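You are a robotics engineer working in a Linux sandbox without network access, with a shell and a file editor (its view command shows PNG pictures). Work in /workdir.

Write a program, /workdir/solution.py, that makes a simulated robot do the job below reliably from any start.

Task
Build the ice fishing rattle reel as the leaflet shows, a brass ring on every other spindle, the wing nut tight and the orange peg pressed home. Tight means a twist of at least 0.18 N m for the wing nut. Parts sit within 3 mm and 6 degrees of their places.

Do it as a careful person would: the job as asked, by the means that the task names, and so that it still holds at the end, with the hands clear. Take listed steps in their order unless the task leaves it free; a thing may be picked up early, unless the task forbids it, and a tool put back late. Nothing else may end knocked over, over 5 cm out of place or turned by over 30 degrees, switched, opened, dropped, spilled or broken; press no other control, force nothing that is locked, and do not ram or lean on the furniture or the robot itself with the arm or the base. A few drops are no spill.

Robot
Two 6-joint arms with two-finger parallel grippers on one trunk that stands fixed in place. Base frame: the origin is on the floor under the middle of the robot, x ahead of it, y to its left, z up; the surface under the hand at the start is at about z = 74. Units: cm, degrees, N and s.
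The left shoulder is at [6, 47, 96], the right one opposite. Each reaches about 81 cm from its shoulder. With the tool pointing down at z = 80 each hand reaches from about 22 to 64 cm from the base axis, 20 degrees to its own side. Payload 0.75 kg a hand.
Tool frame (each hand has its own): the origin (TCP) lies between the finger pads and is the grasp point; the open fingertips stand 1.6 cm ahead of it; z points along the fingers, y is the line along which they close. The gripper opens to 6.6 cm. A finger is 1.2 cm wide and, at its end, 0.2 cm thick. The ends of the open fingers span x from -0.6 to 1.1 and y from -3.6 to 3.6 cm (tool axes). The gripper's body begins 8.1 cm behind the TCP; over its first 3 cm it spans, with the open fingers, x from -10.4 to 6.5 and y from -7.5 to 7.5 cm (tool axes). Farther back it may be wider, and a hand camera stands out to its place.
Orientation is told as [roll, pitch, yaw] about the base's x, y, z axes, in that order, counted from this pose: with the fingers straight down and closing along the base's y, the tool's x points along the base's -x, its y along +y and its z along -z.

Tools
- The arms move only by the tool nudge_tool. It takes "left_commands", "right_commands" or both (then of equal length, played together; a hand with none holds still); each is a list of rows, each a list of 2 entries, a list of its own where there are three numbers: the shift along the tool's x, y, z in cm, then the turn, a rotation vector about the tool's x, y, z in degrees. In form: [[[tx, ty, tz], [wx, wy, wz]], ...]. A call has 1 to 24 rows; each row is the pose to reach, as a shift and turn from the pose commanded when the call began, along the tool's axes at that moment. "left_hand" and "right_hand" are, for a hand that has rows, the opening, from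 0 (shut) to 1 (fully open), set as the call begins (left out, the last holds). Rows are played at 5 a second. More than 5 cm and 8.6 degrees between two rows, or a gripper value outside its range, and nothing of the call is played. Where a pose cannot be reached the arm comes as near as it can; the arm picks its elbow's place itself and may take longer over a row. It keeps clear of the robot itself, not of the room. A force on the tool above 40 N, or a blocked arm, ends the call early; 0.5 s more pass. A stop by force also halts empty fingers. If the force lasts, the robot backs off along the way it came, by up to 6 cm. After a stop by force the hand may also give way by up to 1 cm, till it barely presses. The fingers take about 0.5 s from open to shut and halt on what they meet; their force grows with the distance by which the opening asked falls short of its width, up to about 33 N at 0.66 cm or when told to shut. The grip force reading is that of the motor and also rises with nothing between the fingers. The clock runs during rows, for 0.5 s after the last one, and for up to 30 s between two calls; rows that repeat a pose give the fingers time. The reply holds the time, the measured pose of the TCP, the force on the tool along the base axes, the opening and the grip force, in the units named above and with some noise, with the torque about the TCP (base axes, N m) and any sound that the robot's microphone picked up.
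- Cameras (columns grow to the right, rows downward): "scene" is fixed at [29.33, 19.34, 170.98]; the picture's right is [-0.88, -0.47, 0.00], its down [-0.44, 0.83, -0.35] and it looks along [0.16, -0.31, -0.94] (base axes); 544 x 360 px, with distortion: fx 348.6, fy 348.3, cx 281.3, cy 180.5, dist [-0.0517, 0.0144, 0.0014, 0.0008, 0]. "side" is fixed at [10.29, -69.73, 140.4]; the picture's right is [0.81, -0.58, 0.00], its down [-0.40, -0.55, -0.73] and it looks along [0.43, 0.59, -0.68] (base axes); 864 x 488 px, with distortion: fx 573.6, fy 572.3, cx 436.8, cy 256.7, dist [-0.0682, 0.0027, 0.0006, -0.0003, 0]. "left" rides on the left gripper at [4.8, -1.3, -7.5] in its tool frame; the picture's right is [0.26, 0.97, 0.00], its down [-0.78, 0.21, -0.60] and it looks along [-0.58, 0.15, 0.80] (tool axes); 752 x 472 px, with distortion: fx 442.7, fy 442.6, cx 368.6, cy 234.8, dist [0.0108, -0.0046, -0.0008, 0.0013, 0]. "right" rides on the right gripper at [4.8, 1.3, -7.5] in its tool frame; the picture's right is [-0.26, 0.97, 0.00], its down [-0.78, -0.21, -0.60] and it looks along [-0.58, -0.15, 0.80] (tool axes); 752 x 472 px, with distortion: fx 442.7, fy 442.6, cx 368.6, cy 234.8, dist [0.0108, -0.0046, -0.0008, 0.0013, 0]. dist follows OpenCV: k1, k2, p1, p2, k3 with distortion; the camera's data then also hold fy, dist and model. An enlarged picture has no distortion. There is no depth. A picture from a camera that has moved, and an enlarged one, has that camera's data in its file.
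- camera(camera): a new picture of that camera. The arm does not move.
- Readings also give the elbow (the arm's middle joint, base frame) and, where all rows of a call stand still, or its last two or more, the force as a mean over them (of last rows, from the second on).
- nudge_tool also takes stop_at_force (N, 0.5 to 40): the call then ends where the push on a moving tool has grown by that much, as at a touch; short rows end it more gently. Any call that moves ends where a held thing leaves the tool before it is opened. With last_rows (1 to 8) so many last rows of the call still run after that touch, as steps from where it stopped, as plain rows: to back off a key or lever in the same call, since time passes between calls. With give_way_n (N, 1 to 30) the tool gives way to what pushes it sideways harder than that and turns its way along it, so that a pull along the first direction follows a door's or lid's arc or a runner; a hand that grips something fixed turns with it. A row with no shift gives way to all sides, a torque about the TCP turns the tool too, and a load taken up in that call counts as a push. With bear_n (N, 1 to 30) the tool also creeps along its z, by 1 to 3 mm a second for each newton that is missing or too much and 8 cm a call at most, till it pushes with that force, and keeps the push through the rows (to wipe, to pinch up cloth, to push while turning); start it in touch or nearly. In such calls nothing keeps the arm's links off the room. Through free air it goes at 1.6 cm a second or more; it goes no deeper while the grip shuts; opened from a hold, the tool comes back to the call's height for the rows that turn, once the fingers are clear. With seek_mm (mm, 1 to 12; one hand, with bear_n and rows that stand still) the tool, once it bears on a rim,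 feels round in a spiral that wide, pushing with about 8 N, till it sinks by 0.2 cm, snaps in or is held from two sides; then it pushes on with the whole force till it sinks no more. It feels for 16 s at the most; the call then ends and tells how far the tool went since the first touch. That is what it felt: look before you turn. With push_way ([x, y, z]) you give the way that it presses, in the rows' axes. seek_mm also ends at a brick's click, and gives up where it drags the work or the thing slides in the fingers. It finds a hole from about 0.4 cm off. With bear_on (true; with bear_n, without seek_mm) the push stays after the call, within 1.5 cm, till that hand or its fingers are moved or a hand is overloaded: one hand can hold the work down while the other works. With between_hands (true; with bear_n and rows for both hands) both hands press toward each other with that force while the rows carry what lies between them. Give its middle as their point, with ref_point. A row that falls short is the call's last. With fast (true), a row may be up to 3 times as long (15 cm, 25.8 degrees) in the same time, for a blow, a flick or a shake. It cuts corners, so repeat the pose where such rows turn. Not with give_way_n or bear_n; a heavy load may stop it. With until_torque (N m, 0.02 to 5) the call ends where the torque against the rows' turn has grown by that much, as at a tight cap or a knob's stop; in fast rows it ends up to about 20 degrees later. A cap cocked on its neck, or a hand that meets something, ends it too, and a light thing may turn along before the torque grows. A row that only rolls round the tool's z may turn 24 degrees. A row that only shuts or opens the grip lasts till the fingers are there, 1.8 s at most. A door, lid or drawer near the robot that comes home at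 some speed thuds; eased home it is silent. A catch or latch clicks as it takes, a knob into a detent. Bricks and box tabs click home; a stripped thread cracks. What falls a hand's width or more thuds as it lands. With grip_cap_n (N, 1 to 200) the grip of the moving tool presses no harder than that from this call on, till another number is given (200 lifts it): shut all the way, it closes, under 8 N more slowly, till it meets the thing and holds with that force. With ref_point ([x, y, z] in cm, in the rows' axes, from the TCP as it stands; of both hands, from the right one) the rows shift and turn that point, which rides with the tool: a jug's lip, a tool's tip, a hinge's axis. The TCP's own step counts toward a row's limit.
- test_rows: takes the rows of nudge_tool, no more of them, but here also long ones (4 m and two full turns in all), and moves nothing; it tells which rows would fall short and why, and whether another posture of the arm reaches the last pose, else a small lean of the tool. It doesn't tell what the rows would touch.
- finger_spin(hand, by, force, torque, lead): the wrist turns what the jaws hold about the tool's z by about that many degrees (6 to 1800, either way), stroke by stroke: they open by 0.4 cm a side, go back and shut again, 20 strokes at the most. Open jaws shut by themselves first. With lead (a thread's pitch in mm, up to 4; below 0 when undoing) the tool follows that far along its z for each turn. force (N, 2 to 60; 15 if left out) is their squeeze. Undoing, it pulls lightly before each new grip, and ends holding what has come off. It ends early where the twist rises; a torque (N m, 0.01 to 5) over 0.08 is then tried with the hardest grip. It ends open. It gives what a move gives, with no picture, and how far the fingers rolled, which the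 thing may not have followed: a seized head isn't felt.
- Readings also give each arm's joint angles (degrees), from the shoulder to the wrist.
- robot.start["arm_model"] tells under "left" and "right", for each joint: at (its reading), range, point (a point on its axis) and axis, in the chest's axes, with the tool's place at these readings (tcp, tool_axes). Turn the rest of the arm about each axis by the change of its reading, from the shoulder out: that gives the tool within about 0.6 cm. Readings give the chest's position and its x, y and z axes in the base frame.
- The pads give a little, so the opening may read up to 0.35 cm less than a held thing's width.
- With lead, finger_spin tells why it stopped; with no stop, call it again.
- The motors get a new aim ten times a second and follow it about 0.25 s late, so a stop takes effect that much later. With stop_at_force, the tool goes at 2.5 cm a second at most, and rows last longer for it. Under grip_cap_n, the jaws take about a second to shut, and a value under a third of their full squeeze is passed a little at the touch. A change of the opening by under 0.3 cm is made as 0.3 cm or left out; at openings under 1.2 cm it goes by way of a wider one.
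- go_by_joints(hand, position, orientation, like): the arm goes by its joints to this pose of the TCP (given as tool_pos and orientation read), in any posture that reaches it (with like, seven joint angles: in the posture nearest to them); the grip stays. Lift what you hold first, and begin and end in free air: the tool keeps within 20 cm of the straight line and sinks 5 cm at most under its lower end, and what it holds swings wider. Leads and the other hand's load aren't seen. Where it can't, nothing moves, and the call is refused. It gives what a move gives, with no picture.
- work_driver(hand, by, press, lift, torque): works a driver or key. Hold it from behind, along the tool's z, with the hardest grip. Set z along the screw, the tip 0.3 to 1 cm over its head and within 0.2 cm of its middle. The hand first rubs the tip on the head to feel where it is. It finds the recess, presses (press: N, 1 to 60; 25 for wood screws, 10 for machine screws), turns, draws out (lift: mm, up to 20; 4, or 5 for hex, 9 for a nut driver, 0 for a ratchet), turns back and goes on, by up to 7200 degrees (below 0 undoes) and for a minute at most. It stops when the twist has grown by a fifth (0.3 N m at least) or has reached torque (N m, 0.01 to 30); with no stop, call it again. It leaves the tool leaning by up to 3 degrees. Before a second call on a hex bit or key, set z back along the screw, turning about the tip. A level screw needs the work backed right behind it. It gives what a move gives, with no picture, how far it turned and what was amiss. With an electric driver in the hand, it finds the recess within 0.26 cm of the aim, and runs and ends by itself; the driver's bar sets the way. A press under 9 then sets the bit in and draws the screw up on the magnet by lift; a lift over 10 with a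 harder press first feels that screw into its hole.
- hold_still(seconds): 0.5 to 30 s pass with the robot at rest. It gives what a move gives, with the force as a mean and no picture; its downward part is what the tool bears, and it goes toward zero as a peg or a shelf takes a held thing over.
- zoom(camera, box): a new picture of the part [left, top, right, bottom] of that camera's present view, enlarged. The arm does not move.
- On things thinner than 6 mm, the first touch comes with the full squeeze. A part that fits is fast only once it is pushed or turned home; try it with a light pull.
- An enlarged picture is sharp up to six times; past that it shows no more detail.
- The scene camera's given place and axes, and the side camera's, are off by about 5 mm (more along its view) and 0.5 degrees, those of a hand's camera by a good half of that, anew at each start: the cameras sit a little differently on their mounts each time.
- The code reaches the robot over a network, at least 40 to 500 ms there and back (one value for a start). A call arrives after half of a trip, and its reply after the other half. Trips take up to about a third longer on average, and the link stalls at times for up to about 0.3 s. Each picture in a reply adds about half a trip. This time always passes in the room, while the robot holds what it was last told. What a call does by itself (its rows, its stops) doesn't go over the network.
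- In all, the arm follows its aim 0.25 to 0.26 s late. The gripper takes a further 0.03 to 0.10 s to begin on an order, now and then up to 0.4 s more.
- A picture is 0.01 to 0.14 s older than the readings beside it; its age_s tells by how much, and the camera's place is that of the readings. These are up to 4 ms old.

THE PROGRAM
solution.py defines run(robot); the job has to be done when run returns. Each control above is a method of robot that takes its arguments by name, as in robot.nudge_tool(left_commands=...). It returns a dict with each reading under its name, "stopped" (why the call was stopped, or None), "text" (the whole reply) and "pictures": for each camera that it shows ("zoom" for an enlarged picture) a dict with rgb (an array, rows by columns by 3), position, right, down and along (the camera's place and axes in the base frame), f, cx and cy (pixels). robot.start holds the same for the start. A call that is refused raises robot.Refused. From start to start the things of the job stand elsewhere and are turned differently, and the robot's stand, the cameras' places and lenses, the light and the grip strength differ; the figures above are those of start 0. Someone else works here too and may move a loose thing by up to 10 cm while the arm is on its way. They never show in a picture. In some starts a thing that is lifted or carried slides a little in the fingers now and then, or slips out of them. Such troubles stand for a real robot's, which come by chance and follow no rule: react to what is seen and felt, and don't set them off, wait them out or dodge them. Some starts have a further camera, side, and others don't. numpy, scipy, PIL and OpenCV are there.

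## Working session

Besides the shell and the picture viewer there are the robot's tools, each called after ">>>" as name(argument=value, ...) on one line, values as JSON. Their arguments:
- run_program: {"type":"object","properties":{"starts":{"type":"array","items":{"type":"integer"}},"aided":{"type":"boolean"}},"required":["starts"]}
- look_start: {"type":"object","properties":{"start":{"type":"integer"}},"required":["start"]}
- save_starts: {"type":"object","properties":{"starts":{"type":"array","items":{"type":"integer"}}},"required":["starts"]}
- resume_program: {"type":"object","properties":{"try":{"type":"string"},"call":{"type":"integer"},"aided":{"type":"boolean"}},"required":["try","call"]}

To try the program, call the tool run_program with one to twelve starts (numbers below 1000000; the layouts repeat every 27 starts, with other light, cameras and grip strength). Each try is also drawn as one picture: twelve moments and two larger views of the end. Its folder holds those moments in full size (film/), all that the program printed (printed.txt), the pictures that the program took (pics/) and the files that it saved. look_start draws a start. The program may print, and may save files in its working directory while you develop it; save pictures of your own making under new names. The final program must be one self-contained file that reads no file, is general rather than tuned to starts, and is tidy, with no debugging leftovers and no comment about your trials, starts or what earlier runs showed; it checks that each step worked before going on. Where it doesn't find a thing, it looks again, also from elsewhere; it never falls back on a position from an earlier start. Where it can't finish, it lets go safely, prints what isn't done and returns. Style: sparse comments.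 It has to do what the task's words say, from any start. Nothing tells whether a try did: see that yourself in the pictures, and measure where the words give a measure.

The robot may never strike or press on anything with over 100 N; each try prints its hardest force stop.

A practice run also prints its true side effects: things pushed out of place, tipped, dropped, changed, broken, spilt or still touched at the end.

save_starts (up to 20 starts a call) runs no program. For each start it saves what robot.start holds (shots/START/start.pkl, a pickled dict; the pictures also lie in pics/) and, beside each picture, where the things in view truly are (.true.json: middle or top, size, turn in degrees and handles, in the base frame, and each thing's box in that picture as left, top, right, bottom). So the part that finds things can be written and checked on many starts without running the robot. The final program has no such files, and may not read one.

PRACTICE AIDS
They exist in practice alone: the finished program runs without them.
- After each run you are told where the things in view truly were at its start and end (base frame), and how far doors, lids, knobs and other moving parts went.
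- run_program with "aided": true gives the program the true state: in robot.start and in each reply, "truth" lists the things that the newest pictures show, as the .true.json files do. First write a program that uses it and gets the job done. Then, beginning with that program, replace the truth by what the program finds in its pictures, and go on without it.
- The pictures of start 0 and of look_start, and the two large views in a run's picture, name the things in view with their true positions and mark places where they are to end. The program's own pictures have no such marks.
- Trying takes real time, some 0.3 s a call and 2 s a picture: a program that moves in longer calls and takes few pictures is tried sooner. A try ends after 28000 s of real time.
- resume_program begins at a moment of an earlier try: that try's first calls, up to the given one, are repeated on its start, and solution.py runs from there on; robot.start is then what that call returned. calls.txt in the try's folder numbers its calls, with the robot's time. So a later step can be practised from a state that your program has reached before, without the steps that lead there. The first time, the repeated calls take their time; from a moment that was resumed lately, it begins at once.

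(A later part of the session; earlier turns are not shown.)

>>> run_program(starts=[318,304,316])

```text
start 318: the program ran to its end; ended at 432 s after 217 calls; force stops 0; side effects: none; picture: runs/051_start318/film.png
truly, at the start (base frame, cm): reel arm middle [41.2, 2.9, 80.5], turned -174.0 degrees; nylon spacer middle [28.7, -13.1, 74.6], turned -30.0 degrees; reel disc middle [38.9, 17.8, 75.2], turned -89.0 degrees; reel disc middle [53.7, 23.1, 75.2], turned 99.0 degrees; hub sleeve middle [25.0, 3.2, 75.6], turned -147.0 degrees; cage spindle middle [42.1, -19.7, 78.5], turned -99.0 degrees; cage spindle middle [46.4, -20.4, 78.5], turned -99.0 degrees; cage spindle middle [41.5, -23.6, 78.5], turned -99.0 degrees; cage spindle middle [45.8, -24.3, 78.5], turned -99.0 degrees; cage spindle middle [40.8, -27.6, 78.5], turned -99.0 degrees; cage spindle middle [45.2, -28.3, 78.5], turned -99.0 degrees; rattle ring middle [28.2, -17.9, 74.6], turned -6.0 degrees; rattle ring middle [44.3, -12.8, 74.6], turned -154.0 degrees; rattle ring middle [25.6, -45.4, 74.6], turned -120.0 degrees; drag washer middle [23.1, -22.6, 76.2], turned -91.0 degrees; steel collar middle [23.0, -27.1, 76.2], turned -91.0 degrees
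truly, at the end (base frame, cm): reel arm middle [41.2, 2.9, 80.5], turned -174.0 degrees; nylon spacer middle [28.7, -13.1, 74.6], turned -30.0 degrees; reel disc middle [38.9, 17.8, 75.2], turned -89.0 degrees; reel disc middle [53.7, 23.1, 75.2], turned 99.0 degrees; hub sleeve middle [25.0, 3.2, 75.6], turned -147.0 degrees; cage spindle middle [42.1, -19.7, 78.5], turned -99.0 degrees; cage spindle middle [46.4, -20.4, 78.5], turned -99.0 degrees; cage spindle middle [41.5, -23.6, 78.5], turned -99.0 degrees; cage spindle middle [45.8, -24.3, 78.5], turned -99.0 degrees; cage spindle middle [40.8, -27.6, 78.5], turned -99.0 degrees; cage spindle middle [45.2, -28.3, 78.5], turned -99.0 degrees; rattle ring middle [28.2, -17.9, 74.6], turned -6.0 degrees; rattle ring middle [44.3, -12.8, 74.6], turned -154.0 degrees; rattle ring middle [25.6, -45.4, 74.6], turned -120.0 degrees; drag washer middle [48.0, -41.9, 74.2], turned -84.0 degrees; steel collar middle [53.7, -33.8, 74.2], turned 137.0 degrees
TRUE was tray tilt 35 2.69 True [0.16 0.28 0.48] [0. 0.]
TRUE col tray tilt 20 2.07 True [ 0.02 -0.17  0.16] [-0. -0.]
TRUE fail the fingers did not close on the washer tilt 35 0.0
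TRUE col bench tilt 28 2.02 True [ 0.08 -0.27  0.13] [0. 0.]
TRUE was bench tilt 41 2.58 True [ 0.04 -0.2   0.04] [-0. -1.]
TRUE fail the fingers did not close on the collar tilt 41 0.0
TRUE was bench tilt 28 2.58 True [-0.19 -0.19  0.12] [-0.  0.]
TRUE col bench tilt 20 2.04 True [ 0.3  -0.16  0.15] [0. 0.]
TRUE was bench tilt 35 2.6 True [ 0.06 -0.22  0.1 ] [0. 0.]
TRUE col bench tilt 10 2.02 True [ 0.   -0.2   0.17] [-0.  0.]
TRUE was bench tilt 10 2.66 True [-0.13 -0.21  0.16] [ 0. -0.]
TRUE col bench tilt 41 2.07 True [ 0.09 -0.02  0.09] [0. 0.]
TRUE was bench tilt 28 2.6 True [-0.12  0.03  0.11] [-0.  0.]
TRUE col bench tilt 28 2.02 True [0.3  0.01 0.13] [ 0. -0.]  t 432 calls 217 pics 45

start 304: the program ran to its end; ended at 247 s after 112 calls; force stops 0; side effects: none; picture: runs/051_start304/film.png
truly, at the start (base frame, cm): reel arm middle [47.4, 13.6, 80.5], turned -65.0 degrees; nylon spacer middle [22.5, 9.4, 74.6], turned -77.0 degrees; reel disc middle [27.8, 33.8, 75.2], turned 14.0 degrees; reel disc middle [48.2, 42.6, 75.2], turned -10.0 degrees; hub sleeve middle [32.7, -7.3, 75.6], turned 103.0 degrees; cage spindle middle [36.2, -14.6, 78.5], turned -89.0 degrees; cage spindle middle [40.6, -14.5, 78.5], turned -89.0 degrees; cage spindle middle [36.3, -18.6, 78.5], turned -89.0 degrees; cage spindle middle [40.7, -18.5, 78.5], turned -89.0 degrees; cage spindle middle [36.3, -22.6, 78.5], turned -89.0 degrees; cage spindle middle [40.7, -22.5, 78.5], turned -89.0 degrees; rattle ring middle [25.2, 19.4, 74.6], turned -157.0 degrees; rattle ring middle [47.1, -11.3, 74.6], turned 27.0 degrees; rattle ring middle [28.3, -1.7, 74.6], turned 72.0 degrees; drag washer middle [25.8, -8.7, 76.2], turned -89.0 degrees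; steel collar middle [25.8, -13.2, 76.2], turned -89.0 degrees
truly, at the end (base frame, cm): reel arm middle [47.4, 13.6, 80.5], turned -65.0 degrees; nylon spacer middle [22.5, 9.4, 74.6], turned -77.0 degrees; reel disc middle [27.8, 33.8, 75.2], turned 14.0 degrees; reel disc middle [48.2, 42.6, 75.2], turned -10.0 degrees; hub sleeve middle [32.7, -7.3, 75.6], turned 103.0 degrees; cage spindle middle [36.6, -14.5, 78.5], turned -89.0 degrees; cage spindle middle [41.0, -14.6, 78.5], turned -94.0 degrees; cage spindle middle [36.6, -18.5, 78.5], turned -90.0 degrees; cage spindle middle [41.0, -18.6, 78.5], turned -91.0 degrees; cage spindle middle [36.5, -22.5, 78.5], turned -90.0 degrees; cage spindle middle [40.9, -22.6, 78.5], turned -91.0 degrees; rattle ring middle [25.2, 19.4, 74.6], turned -157.0 degrees; rattle ring middle [47.1, -11.3, 74.6], turned 27.0 degrees; rattle ring middle [28.3, -1.7, 74.6], turned 72.0 degrees; drag washer middle [47.1, -34.2, 74.2], turned 151.0 degrees; steel collar middle [26.2, -13.5, 75.0], turned -65.0 degrees
TRUE was tray tilt 10 2.63 True [-0.02 -0.02  0.49] [-0. -0.]
TRUE fail the collar is not where it was tilt 10 6.59
TRUE was bench tilt 0 2.63 True [0.03 0.03 0.1 ] [-0.  0.]
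TRUE fail the collar is not where it was tilt 35 6.59
TRUE was bench tilt 28 2.66 True [-0.21 -0.01  0.05] [-0.  0.] CRASH ne 1555, in pick
    self.travel(arm, view, opening=FULL_OPENING if thing.name in ('disc', 'reel arm') else wide)
    ~~~~~~~~~~~^^^^^^^^^^^^^^^^^^^^^^^^^^^^^^^^^^^^^^^^^^^^^^^^^^^^^^^^^^^^^^^^^^^^^^^^^^^^^^^^^
  File "solution.py", line 1484, in travel
    arm.follow(arm.line(here, up, 2.5) + swing + arm.line(above, goal, 2.5), opening)
    ~~~~~~~~~~^^^^^^^^^^^^^^^^^^^^^^^^^^^^^^^^^^^^^^^^^^^^^^^^^^^^^^^^^^^^^^^^^^^^^^^
  File "solution.py", line 840, in follow
    stopped = self.play(aims[-1:] * 2)
  File "solution.py", line 801, in play
    reply = self.robot.nudge_tool(**options)
  File "solution.py", line 2548, in g
    return f(**k)
           ~~~~~~~~~~~~^^
Refused: row 1 steps farther than a row can; nothing moved

 t 246 calls 112 pics 25

start 316: the program ran to its end; ended at 632 s after 290 calls; force stops 2, the hardest at 48 N; side effects: none; picture: runs/051_start316/film.png
truly, at the start (base frame, cm): reel arm middle [45.5, -1.2, 80.5], turned -176.0 degrees; nylon spacer middle [31.7, 15.0, 74.6], turned 122.0 degrees; reel disc middle [34.7, 27.8, 75.2], turned -89.0 degrees; reel disc middle [52.3, 16.7, 75.2], turned -145.0 degrees; hub sleeve middle [22.5, 4.7, 75.6], turned 76.0 degrees; cage spindle middle [45.0, -25.5, 78.5], turned -112.0 degrees; cage spindle middle [49.1, -27.1, 78.5], turned -112.0 degrees; cage spindle middle [43.6, -29.2, 78.5], turned -112.0 degrees; cage spindle middle [47.6, -30.8, 78.5], turned -112.0 degrees; cage spindle middle [42.1, -32.9, 78.5], turned -112.0 degrees; cage spindle middle [46.2, -34.5, 78.5], turned -112.0 degrees; rattle ring middle [23.2, -6.1, 74.6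], turned 149.0 degrees; rattle ring middle [45.3, -17.3, 74.6], turned -91.0 degrees; rattle ring middle [61.4, -23.0, 74.6], turned 30.0 degrees; drag washer middle [26.7, -11.4, 76.2], turned -96.0 degrees; steel collar middle [26.2, -15.9, 76.2], turned -96.0 degrees
truly, at the end (base frame, cm): reel arm middle [45.5, -1.2, 80.5], turned -176.0 degrees; nylon spacer middle [31.7, 15.0, 74.6], turned 122.0 degrees; reel disc middle [34.7, 27.8, 75.2], turned -89.0 degrees; reel disc middle [52.3, 16.7, 75.2], turned -145.0 degrees; hub sleeve middle [22.5, 4.7, 75.6], turned 76.0 degrees; cage spindle middle [45.0, -25.5, 78.5], turned -112.0 degrees; cage spindle middle [49.1, -27.1, 78.5], turned -112.0 degrees; cage spindle middle [43.6, -29.2, 78.5], turned -112.0 degrees; cage spindle middle [47.6, -30.8, 78.5], turned -112.0 degrees; cage spindle middle [42.1, -32.9, 78.5], turned -112.0 degrees; cage spindle middle [46.2, -34.5, 78.5], turned -112.0 degrees; rattle ring middle [23.2, -6.1, 74.6], turned 149.0 degrees; rattle ring middle [45.3, -17.3, 74.6], turned -91.0 degrees; rattle ring middle [61.4, -23.0, 74.6], turned 30.0 degrees; drag washer middle [34.6, -15.5, 74.2], turned -73.0 degrees; steel collar middle [54.9, -41.0, 74.2], turned 31.0 degrees
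TRUE was tray tilt 0 2.62 True [-0.04  0.05  0.52] [1. 1.]
TRUE fail the collar is not where it was tilt 20 6.6
TRUE fail the fingers did not close on the washer tilt 35 0.0
TRUE fail the collar is not where it was tilt 28 6.6
TRUE was bench tilt 28 2.67 True [ 0.18 -0.19  0.05] [0. 0.]
TRUE fail the fingers did not close on the collar tilt 20 0.0
TRUE was bench tilt 20 2.67 True [ 0.   -0.    0.06] [-0. -0.]
TRUE fail the fingers did not get to the collar tilt 0 3.68
TRUE was bench tilt 20 2.6 True [-0.   -0.28  0.07] [0. 0.]
TRUE col bench tilt 35 2.05 True [-0.   -0.04  0.02] [-3.  1.]
TRUE was bench tilt 0 2.69 True [-0.02  0.05  0.1 ] [0. 0.]
TRUE col bench tilt 20 2.07 True [-0.   -0.03  0.07] [-0. -0.]
TRUE was bench tilt 35 2.67 True [-0.1   0.04  0.05] [ 0. -1.]
TRUE col bench tilt 41 2.05 True [ 0.05 -0.06  0.06] [-0. -0.]  t 632 calls 290 pics 61
```

```bash
cd /workdir && ls && wc -l src/*.py && ls runs | tail -20
```

```text
__pycache__
a1.py
a2.py
c1.py
c2.py
c3.py
d1.py
d2.py
d3.py
d4.py
dev.py
e1.py
e2.py
e3.py
e4.py
e5.py
e6.py
e7.py
ed.py
exp.py
exp_1to9.py
exp_drop.py
exp_e.py
exp_full.py
exp_id.py
exp_nut.py
exp_nut2.py
exp_p.py
exp_slip.py
exp_thin.py
exp_tmp.py
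h1.py
h2.py
lay.py
lg.sh
lib.py
m1.py
m2.py
m3.py
m4.py
m5.py
m6.py
m7.py
m8.py
m9.py
mfit.py
mk.sh
mkover.py
mont.py
over
p1.py
p2.py
p3.py
p4.py
pics
plot.py
redo.py
runs
s1.py
s2.py
shots
showlog.py
showmoves.py
sim.py
slides.py
solution.py
src
src_ctx4
src_ctx6
src_ctx8
src_ctx9
start0
t0.py
t1.py
t2.py
t3.py
t4.py
t5.py
t6.py
t7.py
t8.py
v
   123 src/10_geom.py
   155 src/20_models.py
    79 src/25_parts.py
   145 src/30_vision.py
   181 src/35_filter.py
   217 src/40_arm.py
    90 src/50_bench.py
   199 src/55_survey.py
   266 src/60_plan.py
   300 src/70_moves.py
   162 src/75_hunt.py
   509 src/80_job.py
    13 src/90_run.py
    93 src/kin0.py
   105 src/vis0.py
  2637 total
049_start401
049_start402
049_start403
049_start404
049_start405
050_start315
050_start316
050_start317
050_start318
050_start319
050_start320
050_start321
050_start322
050_start323
050_start324
050_start325
050_start326
051_start304
051_start316
051_start318
```

```bash
cd /workdir && cat src/10_geom.py src/20_models.py src/25_parts.py
```

```text
"""Builds the rattle reel with both arms, guided by fitting the parts' shapes to the cameras' pictures.

Lengths are in cm and angles in radians; a pose is a 4 x 4 matrix.
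"""
import bisect
import collections
import contextlib
import copy
import functools
import itertools

import cv2
import numpy as np
from scipy.spatial import ConvexHull, cKDTree

DEG = np.pi / 180
UP = np.array([0., 0., 1.])
TABLE = 74.0


class Trouble(Exception):
    """A step did not work out; the suspect is a thing that may not be where it was thought to be."""

    def __init__(self, message, suspect=None):
        super().__init__(message)
        self.suspect = suspect


# ---------------------------------------------------------------- geometry

def expm(v):
    return cv2.Rodrigues(np.asarray(v, float))[0]


def logm(R):
    v = np.array([R[2, 1] - R[1, 2], R[0, 2] - R[2, 0], R[1, 0] - R[0, 1]]) / 2
    s = np.linalg.norm(v)
    angle = np.arctan2(s, (np.trace(R) - 1) / 2)
    return v * angle / max(s, 1e-12) if angle < 3 else cv2.Rodrigues(np.array(R))[0].ravel()


def ry(a):
    c, s = np.cos(a), np.sin(a)
    return np.array([[c, 0, s], [0, 1, 0], [-s, 0, c]])


def rz(a):
    c, s = np.cos(a), np.sin(a)
    return np.array([[c, -s, 0], [s, c, 0], [0, 0, 1]])


def pose(p=(0, 0, 0), R=None):
    T = np.eye(4)
    T[:3, 3] = p
    if R is not None:
        T[:3, :3] = R
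    return T


def inv(T):
    return pose(-T[:3, :3].T @ T[:3, 3], T[:3, :3].T)


def apply(T, P):
    return np.asarray(P, float) @ T[:3, :3].T + T[:3, 3]


def bump(T, x):
    return T @ pose(x[:3], expm(x[3:6]))


def offset(A, B):
    """The x for which bump(A, x) is B."""
    D = inv(A) @ B
    return np.r_[D[:3, 3], logm(D[:3, :3])]


def shifted(T, d):
    return pose(T[:3, 3] + d, T[:3, :3])


def unit(v):
    return v / (np.linalg.norm(v, axis=-1, keepdims=True) + 1e-12)


def turn_onto(a, b):
    w = np.cross(unit(a), unit(b))
    return expm(unit(w) * np.arctan2(np.linalg.norm(w), unit(a) @ unit(b)))


def wrap(a, period=2 * np.pi):
    return (a + period / 2) % period - period / 2


def bearing(v):
    return np.arctan2(v[1], v[0])


def heading(a):
    return np.array([np.cos(a), np.sin(a), 0.])


def lean(T):
    return np.arccos(np.clip(T[2, 2], -1, 1))


def yaw_of(T):
    return bearing((turn_onto(T[:3, 2], UP) @ T[:3, :3])[:, 0])


def upright(x, y, z, yaw=0.):
    return pose((x, y, z), rz(yaw))


def spaced(a, b, step):
    return np.linspace(a, b, int(np.ceil(np.linalg.norm(np.subtract(b, a)) / step)) + 1)


def facing(azimuth, tilt):
    """Tool axes: fingers down, then tipped forward by tilt toward the azimuth."""
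    return rz(azimuth) @ ry(np.pi - tilt)


# ---------------------------------------------------------------- shapes

class Lathe:
    """A turned solid about z: outer and inner profile as (radius, height), and six holes on a circle."""

    def __init__(self, outer, inner=None, holes=None):
        self.outer = np.array(outer, float)
        self.inner = None if inner is None else np.array(inner, float)
        self.holes = None if holes is None else np.array(holes, float)
        self.radius, self.low, self.high = self.outer[:, 0].max(), self.outer[0, 1], self.outer[-1, 1]
        self.reversible = np.allclose(self.outer[::-1] * [1, -1] + [0, self.high], self.outer, atol=.01)
        self.flips = [np.eye(4)] + [pose(self.high * UP, np.diag([1, -1, -1]))] * self.reversible
        circles = [(0, 0, r, z) for r, z in list(outer) + list(inner or [])]
        circles += [(x, y, r, z) for x, y, _ in HOLES for r, z in holes or []]
        P, D = [], []
        for x, y, r, z in circles:
            a = np.linspace(0, 2 * np.pi, int(18 + 26 * r), endpoint=False)
            P.append(np.c_[x + r * np.cos(a), y + r * np.sin(a), z + 0 * a])
            D.append(np.c_[-np.sin(a), np.cos(a), 0 * a])
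        self.creases = np.vstack(P), np.vstack(D)
        profile = np.vstack([spaced(a, b, .6)[1:] for a, b in zip(self.outer[:-1], self.outer[1:])] + [outer[0]])
        self.skin = np.array([r * heading(a) + z * UP for r, z in profile for a in spaced(0, 2 * np.pi, .55 / r)[1:]])

    def inside(self, P, e=.012):
        z, r = P[..., 2], np.hypot(P[..., 0], P[..., 1])
        rs, zs = self.outer.T
        m = (z > self.low + e) & (z < self.high - e)
        m &= r < np.minimum(np.interp(z + e, zs, rs), np.interp(z - e, zs, rs)) - e
        if self.inner is not None:
            m &= r > np.interp(z, self.inner[:, 1], self.inner[:, 0]) + e
        if self.holes is not None:
            a = wrap(np.arctan2(P[..., 1], P[..., 0]), np.pi / 3)
            m &= np.hypot(r * np.cos(a) - CAGE, r * np.sin(a)) > np.interp(z, self.holes[:, 1], self.holes[:, 0]) + e
        return m

    def hides(self, P, eye):
        d = eye - P + 1e-9
        a, b = (d[:, :2] ** 2).sum(1), (P[:, :2] * d[:, :2]).sum(1)
        root = np.sqrt(np.maximum(b * b - a * ((P[:, :2] ** 2).sum(1) - self.radius ** 2), 0))
        u, v = (self.low - P[:, 2]) / d[:, 2], (self.high - P[:, 2]) / d[:, 2]
        t0 = np.maximum(np.maximum((-b - root) / a, np.minimum(u, v)), 0)
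        t1 = np.minimum(np.minimum((-b + root) / a, np.maximum(u, v)), 1)
        hit = t1 > t0
        if hit.any():
            t = t0[hit, None] + (t1 - t0)[hit, None] * RAY_STEPS
            hit[hit] = self.inside(P[hit, None] + d[hit, None] * t[..., None]).any(1)
        return hit

    def edges(self, eye):
        P, D = [self.creases[0]], [self.creases[1]]
        for (r0, z0), (r1, z1) in zip(self.outer[:-1], self.outer[1:]):
            c = (r0 + (r1 - r0) * (eye[2] - z0) / (z1 - z0)) / (np.hypot(eye[0], eye[1]) + 1e-9)
            if z1 - z0 < .19 or abs(c) >= 1:
                continue
            t = np.linspace(.1, .9, int(2 + 6 * (z1 - z0)))[:, None]
            for side in (1, -1):
                h = heading(bearing(eye) + side * np.arccos(c))
                a, b = r0 * h + z0 * UP, r1 * h + z1 * UP
                P.append(a + t * (b - a))
                D.append(0 * t + unit(b - a))
        return np.vstack(P), np.vstack(D)


class Block:
    """The convex hull of some corners."""

    def __init__(self, corners, density=3., slack=.012):
        self.corners, self.slack = np.array(corners, float), slack
        hull = ConvexHull(self.corners)
        self.planes = np.unique(hull.equations.round(6), axis=0)
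        P, D, N = [], [], []
        for i, (face, others) in enumerate(zip(hull.simplices, hull.neighbors)):
            for k, j in enumerate(others):
                normals = hull.equations[[i, j], :3]
                if j > i and normals[0] @ normals[1] < .9995:
                    a, b = self.corners[np.delete(face, k)]
                    n = int(np.ceil(np.linalg.norm(b - a) * density))
                    P += [a + (b - a) * (m + .5) / n for m in range(n)]
                    D += [unit(b - a)] * n
                    N += [normals] * n
        self.points, self.ways, self.normals = np.array(P), np.array(D), np.array(N)
        self.sharp = (self.normals[:, 0] * self.normals[:, 1]).sum(1) < .8
        low, high = self.corners.min(0), self.corners.max(0)
        top = np.array(list(itertools.product(spaced(low[0], high[0], .8), spaced(low[1], high[1], .8), high[2:])))
        self.skin = np.vstack([self.points[::max(1, int(density / 1.5))], top[self.distance(top) < .01]])

    def distance(self, P):
        return (P @ self.planes[:, :3].T + self.planes[:, 3]).max(-1)

    def hides(self, P, eye):
        depth = P @ self.planes[:, :3].T + self.planes[:, 3] + self.slack
        rate = (eye - P) @ self.planes[:, :3].T + 1e-12
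        t = -depth / rate
        return np.where(rate < 0, t, 0).max(1).clip(0) < np.where(rate > 0, t, 1).min(1).clip(max=1)

    def edges(self, eye):
        front = np.einsum('ijk,ik->ij', self.normals, eye - self.points) > 0
        use = (front[:, 0] != front[:, 1]) | (self.sharp & front[:, 0])
        return self.points[use], self.ways[use]


class Pit:
    """The mouth of a blind hole: it shows an edge and hides nothing."""
    skin = np.zeros((0, 3))

    def __init__(self, circles):
        self.creases = Lathe(circles).creases

    def hides(self, P, eye):
        return np.zeros(len(P), bool)

    def edges(self, eye):
        return self.creases


class Group:
    """Several shapes, each at its pose."""
    reversible, flips = False, [np.eye(4)]

    def __init__(self, *members):
        self.members = [m if isinstance(m, tuple) else (m, np.eye(4)) for m in members]

    def skin(self):
        return np.vstack([apply(T, shape.skin) for shape, T in self.members])

    def hides(self, P, eye):
        hidden = np.zeros(len(P), bool)
        for shape, T in self.members:
            back = inv(T)
            hidden |= shape.hides(apply(back, P), apply(back, eye))
        return hidden

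    def edges(self, eye):
        found = [(shape.edges(apply(inv(T), eye)), T) for shape, T in self.members]
        return np.vstack([apply(T, e[0]) for e, T in found]), np.vstack([e[1] @ T[:3, :3].T for e, T in found])


def box(xs, ys, zs):
    return Block(list(itertools.product(xs, ys, zs)))


def bore(r, h, c, way=1):
    return [(r + way * c, 0), (r, c), (r, h - c), (r + way * c, h)]


def tube(outer, inner, h, c_outer, c_inner):
    return Lathe(bore(outer, h, c_outer, -1), bore(inner, h, c_inner))


RAY_STEPS = np.r_[np.geomspace(.005, .1, 7), np.linspace(.16, .98, 13)]
CAGE = 4.4
HOLES = [CAGE * heading(k * np.pi / 3) for k in range(6)]


def section(xs, ys, z):
    return list(itertools.product(xs, ys, [z]))


FULL_OPENING = 6.6
FINGERTIP = np.array([.27, 0, 1.6])
FINGER = Block(section((-.23, .77), (0, .2), 1.6) + section((-1.92, 1.76), (.48, 2.3), -3.3), 5)
KNUCKLE = Block(section((-1.92, 1.76), (.48, 2.3), -3.3) + section((-2.7, 2.9), (.6, 2.7), -4.6)
                + section((-2.7, 2.9), (.7, 2.7), -5.8) + section((-2, 2), (.8, 2.7), -7.3))
HOUSING = [box((-2, 2.1), (-7.5, 7.5), (-9.8, -7.2)), box((2, 6.5), (-2.4, 2.4), (-9.4, -7)),
           box((-4.2, 3.2), (-4, 4), (-23, -8.3)),
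           Block([(x, y, z) for y in (-2.7, 2.7)
                  for x, z in ((-10.3, -9.1), (-11.5, -11.6), (-7.5, -13.7), (-4, -11), (-4, -13.3))])]


def jaws(width, shapes=(FINGER, KNUCKLE)):
    return [(shape, pose((0, s * width / 2, 0), np.diag([1, s, 1]))) for s in (1, -1) for shape in shapes]


def at_height(z):
    return pose((0, 0, z))


TAIL = 14.8
BOARD = Block([x * heading(0) + r * heading(a) + z * UP for x, r, n in ((0, 5.5, 48), (15, 2.2, 18))
               for a in np.arange(n) * 2 * np.pi / n for z in (.22, 2)], 2.5, slack=.15)
AXLE = Lathe([(.39, 2), (.39, 11.25), (.4, 12.85), (.3, 13)])
SOCKET = Pit([(.415, 1.88), (.535, 2)])
BASE = Group(BOARD, AXLE, (SOCKET, pose((TAIL, 0, 0))))
SPACER = tube(1.1, .44, 1.2, .05, .1)
DISC = Lathe([(6, 0), (6, 1), (1.5, 1.001), (1.5, 2.35), (1.45, 2.4)], bore(.44, 2.4, .1), bore(.44, 1, .12))
SLEEVE = tube(1.3, .44, 3.15, .05, .1)
SPINDLE = Lathe([(.25, 0), (.4, .15), (.4, .899), (.6, .9), (.7, 1), (.7, 5.4), (.6, 5.5), (.4, 5.501), (.4, 6.25),
                 (.25, 6.4)])
RING = tube(1.15, .82, 1.2, .05, .08)
WASHER = tube(1.4, .44, .4, .04, .06)
COLLAR = tube(1.1, .44, .5, .04, .08)
BOSS = 1.7
WING = [(.84, .16), (1.2, .2), (1.91, 1.12), (1.96, 1.7), (1.61, 1.98), (1.11, 1.75), (.65, 1)]
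NUT = Group(Lathe([(.9, 0), (.765, 1.02)], [(.435, 0), (.435, 1.02)]),
            *[Block([(s * x, y, z) for x, z in WING for y in (-.16, .16)], 6) for s in (1, -1)])
PEG = Lathe([(.27, 0), (.4, .16), (.4, 1.399), (.8, 1.4), (.8, 3.6), (.4, 4), (.4, 4.4), (.8, 4.8), (.8, 5.1),
             (.63, 5.25)])
RACK = box((-6, 6), (-4, 4), (0, 2.2))
TRAY = Group(box((-1.85, 8.15), (-2.2, 2.2), (0, 1.2)), box((-1.65, 6.15), (-.67, .67), (1.2, 2)),
             box((8.15, 12.15), (-2.2, 2.2), (0, 2.8)))

RACK_SEATS = [pose((x, y, 1.3)) for x in (-4, 0, 4) for y in (-2.2, 2.2)]
TRAY_SEATS = {'washer': pose((0, 0, 2)), 'collar': pose((4.5, 0, 2))}
LEAFLET = Block([(x, y, z) for y in (-21.5, 21.5) for x, z in ((0, 0), (15, 28), (22, 28), (22, 0))])
PLATFORM = box((-20, 18.3), (-62, 62), (80, 86.3))

FINISHED = Group(BOARD, Lathe([(6, 3.2), (6, 9.8), (1.5, 9.81), (1.5, 12), (2, 14.2), (.3, 14.21)]))


def on_side(radius, length):
    return at_height(radius) @ pose(R=ry(np.pi / 2)) @ at_height(-length / 2)


STANDING = np.eye(4)
# grip: how high above the part's foot the fingertips take it; period: the turn after which it looks the same;
# lies: the ways in which it can rest on the bench, the steadiest first
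Kind = collections.namedtuple('Kind', 'name shape colour width grip period lies', defaults=('', 0, 0, 0, [STANDING]))
KINDS = {k.name: k for k in (
    Kind('reel arm', BASE, 'tan', .8, 6.5, 2 * np.pi),
    Kind('disc', DISC, 'tan', 3, 1.15, np.pi / 3),
    Kind('rack', RACK, 'tan', period=np.pi),
    Kind('tray', TRAY, 'tan', period=2 * np.pi),
    Kind('peg', PEG, 'red', 1.6, 2.4, lies=[on_side(.8, PEG.high), STANDING]),
    Kind('spindle', SPINDLE, 'green', 1.4, 3.5, lies=[on_side(.7, SPINDLE.high), STANDING]),
    Kind('spacer', SPACER, 'white', 2.2, .1, lies=[STANDING, on_side(1.1, SPACER.high)]),
    Kind('sleeve', SLEEVE, 'black', 2.6, 1.2, lies=[STANDING, on_side(1.3, SLEEVE.high)]),
    Kind('ring', RING, 'brass', 2.3, .1, lies=[STANDING, on_side(1.15, RING.high)]),
    Kind('washer', WASHER, 'red', 2.8, -.55),
    Kind('collar', COLLAR, 'steel', 2.2, -.55),
    Kind('wing nut', NUT, 'steel', 3.9, .15, np.pi,
         [STANDING] + [pose((-1, 0, .88), ry(97 * DEG) @ rz(a * DEG)) for a in (71, 109)]))}
```

```bash
cd /workdir && cat src/30_vision.py src/35_filter.py
```

```text
# ---------------------------------------------------------------- pictures

class Picture:
    def __init__(self, data):
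        self.rgb = np.ascontiguousarray(data['rgb'])
        self.size = np.array(self.rgb.shape[1::-1])
        self.f = np.array([data['f'], data.get('fy', data['f'])])
        self.centre = np.array([data['cx'], data['cy']])
        self.dist = data.get('dist')
        u, _, v = np.linalg.svd(np.array([data['right'], data['down'], data['along']]).T)
        self.T = pose(data['position'], u @ v)
        self.tone = cv2.GaussianBlur(20 * np.sqrt(self.rgb.astype('f4') + 8), (0, 0), .7)

    def pixel(self, P):
        """Pixels of points given in the camera's frame."""
        u = P[..., :2] / np.maximum(P[..., 2:], .1)
        if self.dist is not None:
            k, x, y = self.dist, u[..., 0], u[..., 1]
            r = np.minimum(x * x + y * y, 2)
            g = 1 + r * (k[0] + r * (k[1] + r * k[4]))
            u = np.stack([x * g + 2 * k[2] * x * y + k[3] * (r + 2 * x * x),
                          y * g + k[2] * (r + 2 * y * y) + 2 * k[3] * x * y], -1)
        return u * self.f + self.centre

    def crop(self, middle, radius):
        part = copy.copy(self)
        low = np.clip(middle - radius, 0, self.size - 20).astype(int)
        high = np.clip(middle + radius, low + 20, self.size).astype(int)
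        part.rgb, part.tone = (image[low[1]:high[1], low[0]:high[0]].copy() for image in (self.rgb, self.tone))
        part.size, part.centre = high - low, self.centre - low
        return part

    def shows(self, uv, margin=0):
        return ((uv >= margin) & (uv <= self.size - 1 - margin)).all(-1)

    def outline(self, shape, T, cover):
        """The edge points of a shape at T that are in sight, and their directions."""
        eye = inv(T)[:3, 3]
        P, D = shape.edges(eye)
        C = apply(T, P)
        use = self.shows(self.pixel(C), 4) & (C[:, 2] > 1)
        use[use] = ~shape.hides(P[use], eye)
        use[use] = ~cover.hides(C[use], np.zeros(3))
        return P[use], D[use]

    def trace(self, T, P, D):
        uv = self.pixel(apply(T, P))
        along = unit(self.pixel(apply(T, P + .01 * D)) - uv)
        return uv, np.c_[-along[:, 1], along[:, 0]]

    def crossings(self, uv, across, reach):
        """Offset and strength of the picture's edges along each point's normal."""
        steps = np.arange(-reach - 2, reach + 3)
        line = uv[:, None] + across[:, None] * steps[:, None]
        along = np.c_[across[:, 1], -across[:, 0]][:, None]
        profile = sum(sample(self.tone, line + k * along) for k in (-3, -1.5, 0, 1.5, 3)) / 5
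        slope = np.linalg.norm(profile[:, 2:] - profile[:, :-2], axis=2) / 3.5
        a, b, c = slope[:, :-2], slope[:, 1:-1], slope[:, 2:]
        peak = (b > a) & (b >= c)
        return steps[2:-2] + np.where(peak, .5 * (a - c) / np.minimum(a - 2 * b + c, -1e-6), 0), b * peak

    def floor(self):
        """The edge strength that grain alone gives."""
        grain = self.tone[2::4, 2:] - self.tone[2::4, :-2]
        return .35 + .45 * np.percentile(np.linalg.norm(grain, axis=2), 35)

    def search(self, shape, guesses, cover, reach, step=None, mute=None):
        """Slides the outline of each guess over the picture; gives (guess, pose), the best on its edges first."""
        step = step or int(np.clip(self.f[0] / guesses[0][2, 3] / 22, 1, 5))
        small = cv2.GaussianBlur(cv2.resize(self.tone, None, fx=1 / step, fy=1 / step,
                                            interpolation=cv2.INTER_AREA), (0, 0), .8)
        gx, gy = cv2.Sobel(small, -1, 1, 0) / 8, cv2.Sobel(small, -1, 0, 1) / 8
        slopes = [np.linalg.norm(gx * np.cos(a) + gy * np.sin(a), axis=2) for a in np.arange(8) * np.pi / 8]
        slopes = [np.sqrt(np.minimum(s, 12)) for s in slopes]
        if mute is not None:
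            slopes = np.array(slopes) * (1 - cv2.resize(mute.astype('f4'), small.shape[1::-1], interpolation=cv2.INTER_AREA))
        r = int(reach / step) + 1
        maps = [np.pad(slopes[k] - .6 * slopes[(k + 4) % 8], r + 2) for k in range(8)]
        found = []
        for n, T in enumerate(guesses):
            P, D = self.outline(shape, T, cover)
            if len(P) < 12:
                continue
            uv, across = self.trace(T, P[::1 + len(P) // 300], D[::1 + len(P) // 300])
            ways = np.round(np.arctan2(across[:, 1], across[:, 0]) / np.pi * 8).astype(int) % 8
            spots = np.round((uv + .5) / step + 1.5).astype(int)
            score = sum(maps[k][v:v + 2 * r + 1, u:u + 2 * r + 1] for (u, v), k in zip(spots, ways)) / len(uv)
            for _ in range(2):
                v, u = np.unravel_index(score.argmax(), score.shape)
                ray = apply(T, P.mean(0))
                goal = ray / ray[2] + np.r_[np.array([u - r, v - r]) * step / self.f, 0]
                found.append((score[v, u], n, pose(R=turn_onto(ray, goal)) @ T))
                score[max(v - 4, 0):v + 5, max(u - 4, 0):u + 5] = -9
        return [f[1:] for f in sorted(found, key=lambda f: -f[0])]

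    def fit(self, shape, T, expected, spread, cover):
        """Draws the outline onto the picture's edges, starting at T, under a prior of covariance spread.

        Gives the pose, the information that the edges hold about it, and the share of the outline that was met;
        that share is cut where only the round parts were met, and not those that tell the turn.
        """
        prior, floor = np.linalg.inv(spread), self.floor()
        coarse = np.clip(self.f[0] / T[2, 3] * .09, 3, 12)
        for n, gate in enumerate(np.r_[np.geomspace(coarse, 1.1, 7), 1, 1]):
            if n in (0, 2, 5):
                P, D = self.outline(shape, T, cover)
                if len(P) < 12:
                    return T, np.zeros((6, 6)), 0.
            uv, across = self.trace(T, P, D)
            C = apply(T, P)
            g = across * self.f / C[:, 2:]
            g = np.c_[g, -(g * C[:, :2]).sum(1) / C[:, 2]] @ T[:3, :3]
            J = np.c_[g, np.cross(P, g)]
            where, strength = self.crossings(uv, across, int(2 * gate + 2))
            worth = np.sqrt(np.clip(strength - floor, 0, 10) / 10)
            rows, x, pull = np.arange(len(P)), np.zeros(6), offset(T, expected)
            for _ in range(4):
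                weights = worth * np.exp(-.5 * ((where - (J @ x)[:, None]) / gate) ** 2)
                best = weights.argmax(1)
                w = weights[rows, best] * min(.7, 20 / len(P))
                info = J.T @ (J * w[:, None])
                x = np.linalg.solve(info + prior, J.T @ (w * where[rows, best]) + prior @ pull)
            T = bump(T, x)
        met = ((np.abs(where - (J @ x)[:, None]) < 1.2) & (strength > 1.5 * floor)).any(1)
        telling = np.abs(J[:, 5]) > .4 * self.f[0] / C[:, 2]
        TRACE('share', met.sum() / (len(P) + 8), met[telling].sum(), telling.sum())
        return T, info, min(met.sum() / (len(P) + 8), (met[telling].sum() + 4) / (telling.sum() + 4) + .2)

    def support(self, shape, T, cover):
        """The share of the outline that lies on edges, in the direction in which it is least, and the outline's length."""
        P, D = self.outline(shape, T, cover)
        if len(P) < 12:
            return 0., 0
        uv, across = self.trace(T, P, D)
        where, strength = self.crossings(uv, across, 4)
        met = ((np.abs(where) < 1.2) & (strength > 1.5 * self.floor())).any(1)
        weights = (np.array([heading(k * np.pi / 6)[:2] for k in range(6)]) @ across.T) ** 6
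        return (weights @ met / (weights.sum(1) + 2)).min(), len(P)


def sample(image, uv):
    uv = uv.astype('f4')
    return cv2.remap(image, uv[..., 0], uv[..., 1], cv2.INTER_LINEAR, borderMode=cv2.BORDER_REPLICATE)


# ---------------------------------------------------------------- where things are

def spread(across, up, tilt, turn):
    return np.array([across, across, up, tilt * DEG, tilt * DEG, turn * DEG])


class Filter:
    """A Kalman filter over the errors of all frames: arms, cameras and things."""
    NOISE = np.diag(spread(.012, .012, .05, .05) ** 2)

    def __init__(self):
        self.x, self.P = np.zeros(0), np.zeros((0, 0))

    def add(self, count):
        self.x, self.P = np.pad(self.x, (0, count)), np.pad(self.P, (0, count))
        return np.arange(len(self.x) - count, len(self.x))

    def forget(self, slots):
        self.x[slots] = self.P[slots] = self.P[:, slots] = 0

    def loosen(self, slots, by):
        self.P[slots, slots] += np.square(by)

    def predict(self, camera, thing):
        """The thing's pose from the camera, its Jacobian and its covariance."""
        T = inv(camera.at()) @ thing.at()
        H = np.zeros((6, len(self.x)))
        for i in set(camera.chain()) ^ set(thing.chain()):
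            self.x[i] += 1e-5
            H[:, i] = offset(T, inv(camera.at()) @ thing.at()) / 1e-5
            self.x[i] -= 1e-5
        return T, H, H @ self.P @ H.T + self.NOISE

    def doubt(self, frame, thing):
        """How unsure it is where the thing stands across the frame's axis."""
        return np.sqrt(np.linalg.eigvalsh(self.predict(frame, thing)[2][:2, :2])[1])

    def update(self, camera, thing, seen, info):
        before = self.x.copy()
        for _ in range(2):
            T, H, S = self.predict(camera, thing)
            gain = self.P @ H.T @ np.linalg.inv(S)
            self.x = before + gain @ (offset(T, seen) + H @ (self.x - before))
        self.P = self.P - gain @ (S - np.linalg.inv(np.linalg.inv(S) + info)) @ gain.T


class Frame:
    """A pose on a parent frame, with an error in the filter."""

    def __init__(self, belief, parent, T, doubt):
        self.belief, self.slots = belief, belief.add(6)
        self.put(parent, T, doubt)

    def put(self, parent, T, doubt, lie=np.eye(4)):
        self.parent, self.base, self.lie = parent, T, lie
        self.belief.forget(self.slots)
        self.loosen(doubt)

    def loosen(self, doubt):
        self.belief.loosen(self.slots, doubt)

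    def local(self):
        x = self.belief.x[self.slots]
        return self.base @ pose(x[:3], expm([x[3], x[4], 0]) @ rz(x[5])) @ self.lie

    def at(self):
        return self.local() if self.parent is None else self.parent.at() @ self.local()

    def chain(self):
        return list(self.slots) + ([] if self.parent is None else self.parent.chain())


class Seat:
    """A fixed pose on a frame."""

    def __init__(self, parent, T):
        self.parent, self.T = parent, T

    def local(self):
        return self.T

    def at(self):
        return self.parent.at() @ self.T

    def place(self):
        return self.at()[:3, 3]

    def chain(self):
        return self.parent.chain()


class Thing(Frame):
    def __init__(self, belief, kind, parent=None):
        super().__init__(belief, parent, np.eye(4), np.zeros(6))
        self.kind, self.name, self.shape, self.period = kind, kind.name, kind.shape, kind.period
        self.last = self.home = None
        self.mirages = []

    def place(self):
        return self.at()[:3, 3]

    def lying(self):
        return self.lie[2, 2] < .5

    def raised(self):
        """Whether it rests on something other than the bench."""
        T = self.at() @ inv(self.lie)
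        return T[2, 3] > TABLE + .9 or lean(T) > 12 * DEG

    def hide(self):
        self.put(None, np.eye(4), np.zeros(6))

    def lose(self):
        self.last = self.last if self.lost() else self.at()
        self.hide()

    def lost(self):
        return self.place()[2] < TABLE / 2

    def nearest_lie(self, T):
        """Tells a pose as a lie and, as level as it can be, the frame under it."""
        turns = [pose(R=rz(a)) for a in np.arange(0, 2 * np.pi, self.period or 3 * DEG)]
        ways = itertools.product(self.kind.lies, self.shape.flips, turns)
        return min(((lie, T @ flip @ turn @ inv(lie)) for lie, flip, turn in ways), key=lambda way: lean(way[1]))

    def slack(self):
        """How far the thing may have moved unnoticed: on the bench, on another thing or in the fingers."""
        turn = 10 if self.period or self.lying() else 0
        if self.parent is None:
            return spread(.6, .25, 0 if self.shape is BASE else 2, turn)
        return spread(.05, .1, 1, turn) if isinstance(self.parent, Thing) else spread(.4, .4, 8, turn)

    def hosts(self):
        """The thing itself and all that it sits on."""
        return [self] + (self.parent.hosts() if isinstance(self.parent, Thing) else [])


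def match(picture, camera, thing, shape, cover):
    """Looks for the shape where the filter allows the thing to be; gives a score and what the filter would take in."""
    belief, before = thing.belief, thing.belief.x
    T, H, S = belief.predict(camera, thing)
    middle = apply(T, shape.skin.mean(0))
    if middle[2] < 1:
        return 0., None
    view = turn_onto(middle, UP) @ T[:3, :3]
    *across, deep = np.sqrt(np.diag(view @ S[:3, :3] @ view.T))
    size, distance = np.ptp(shape.skin, axis=0).max() / 2, np.linalg.norm(middle)
    spin = np.r_[0, 0, 0, thing.lie[2, :3]]
    turn_doubt = min(2.5 * np.sqrt(spin @ S @ spin), np.pi if thing.lying() else thing.period / 2)
    turns = spaced(-turn_doubt, turn_doubt, .4 / size) if turn_doubt * size > .2 else [0.]
    scale_doubt = 2 * deep / distance
    scales = spaced(1 - scale_doubt, 1 + scale_doubt, .2 / size) if scale_doubt * size > .25 else [1.]
    guesses = []
    for a in turns:
        belief.x = before + a * belief.P @ H.T @ spin / (spin @ S @ spin)
        G = inv(camera.at()) @ thing.at()
        guesses += [(belief.x, a * a / (spin @ S @ spin), shifted(G, (k - 1) * middle)) for k in scales]
    reach = (3.5 * max(across) + .15) * picture.f[0] / distance
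    best = 0., None
    for k, start in picture.search(shape, [guess[2] for guess in guesses], cover, reach)[:4]:
        belief.x, odd, _ = guesses[k]
        T, _, S = belief.predict(camera, thing)
        seen, info, share = picture.fit(shape, start, T, S, cover)
        miss = offset(T, seen)
        odd += miss @ np.linalg.solve(S, miss)
        TRACE('cand', thing, picture, seen, cover, share, odd, miss)
        score = share - .005 * odd - .02 * max(odd - 16, 0)
        if score > best[0]:
            best = score, (belief.x, seen, info)
    belief.x = before
    return best


def sight(picture, camera, thing, cover, least=.5, shape=None, result=None):
    """Tells whether the thing is where the filter allows it to be; if so, the filter takes it in."""
    score, found = result or match(picture, camera, thing, shape or thing.shape, cover)
    TRACE('sight', thing, picture, camera, cover, score > least, found, shape or thing.shape)
    if score > least:
        thing.belief.x, seen, info = found
        thing.belief.update(camera, thing, seen, info)
    return score > least
```

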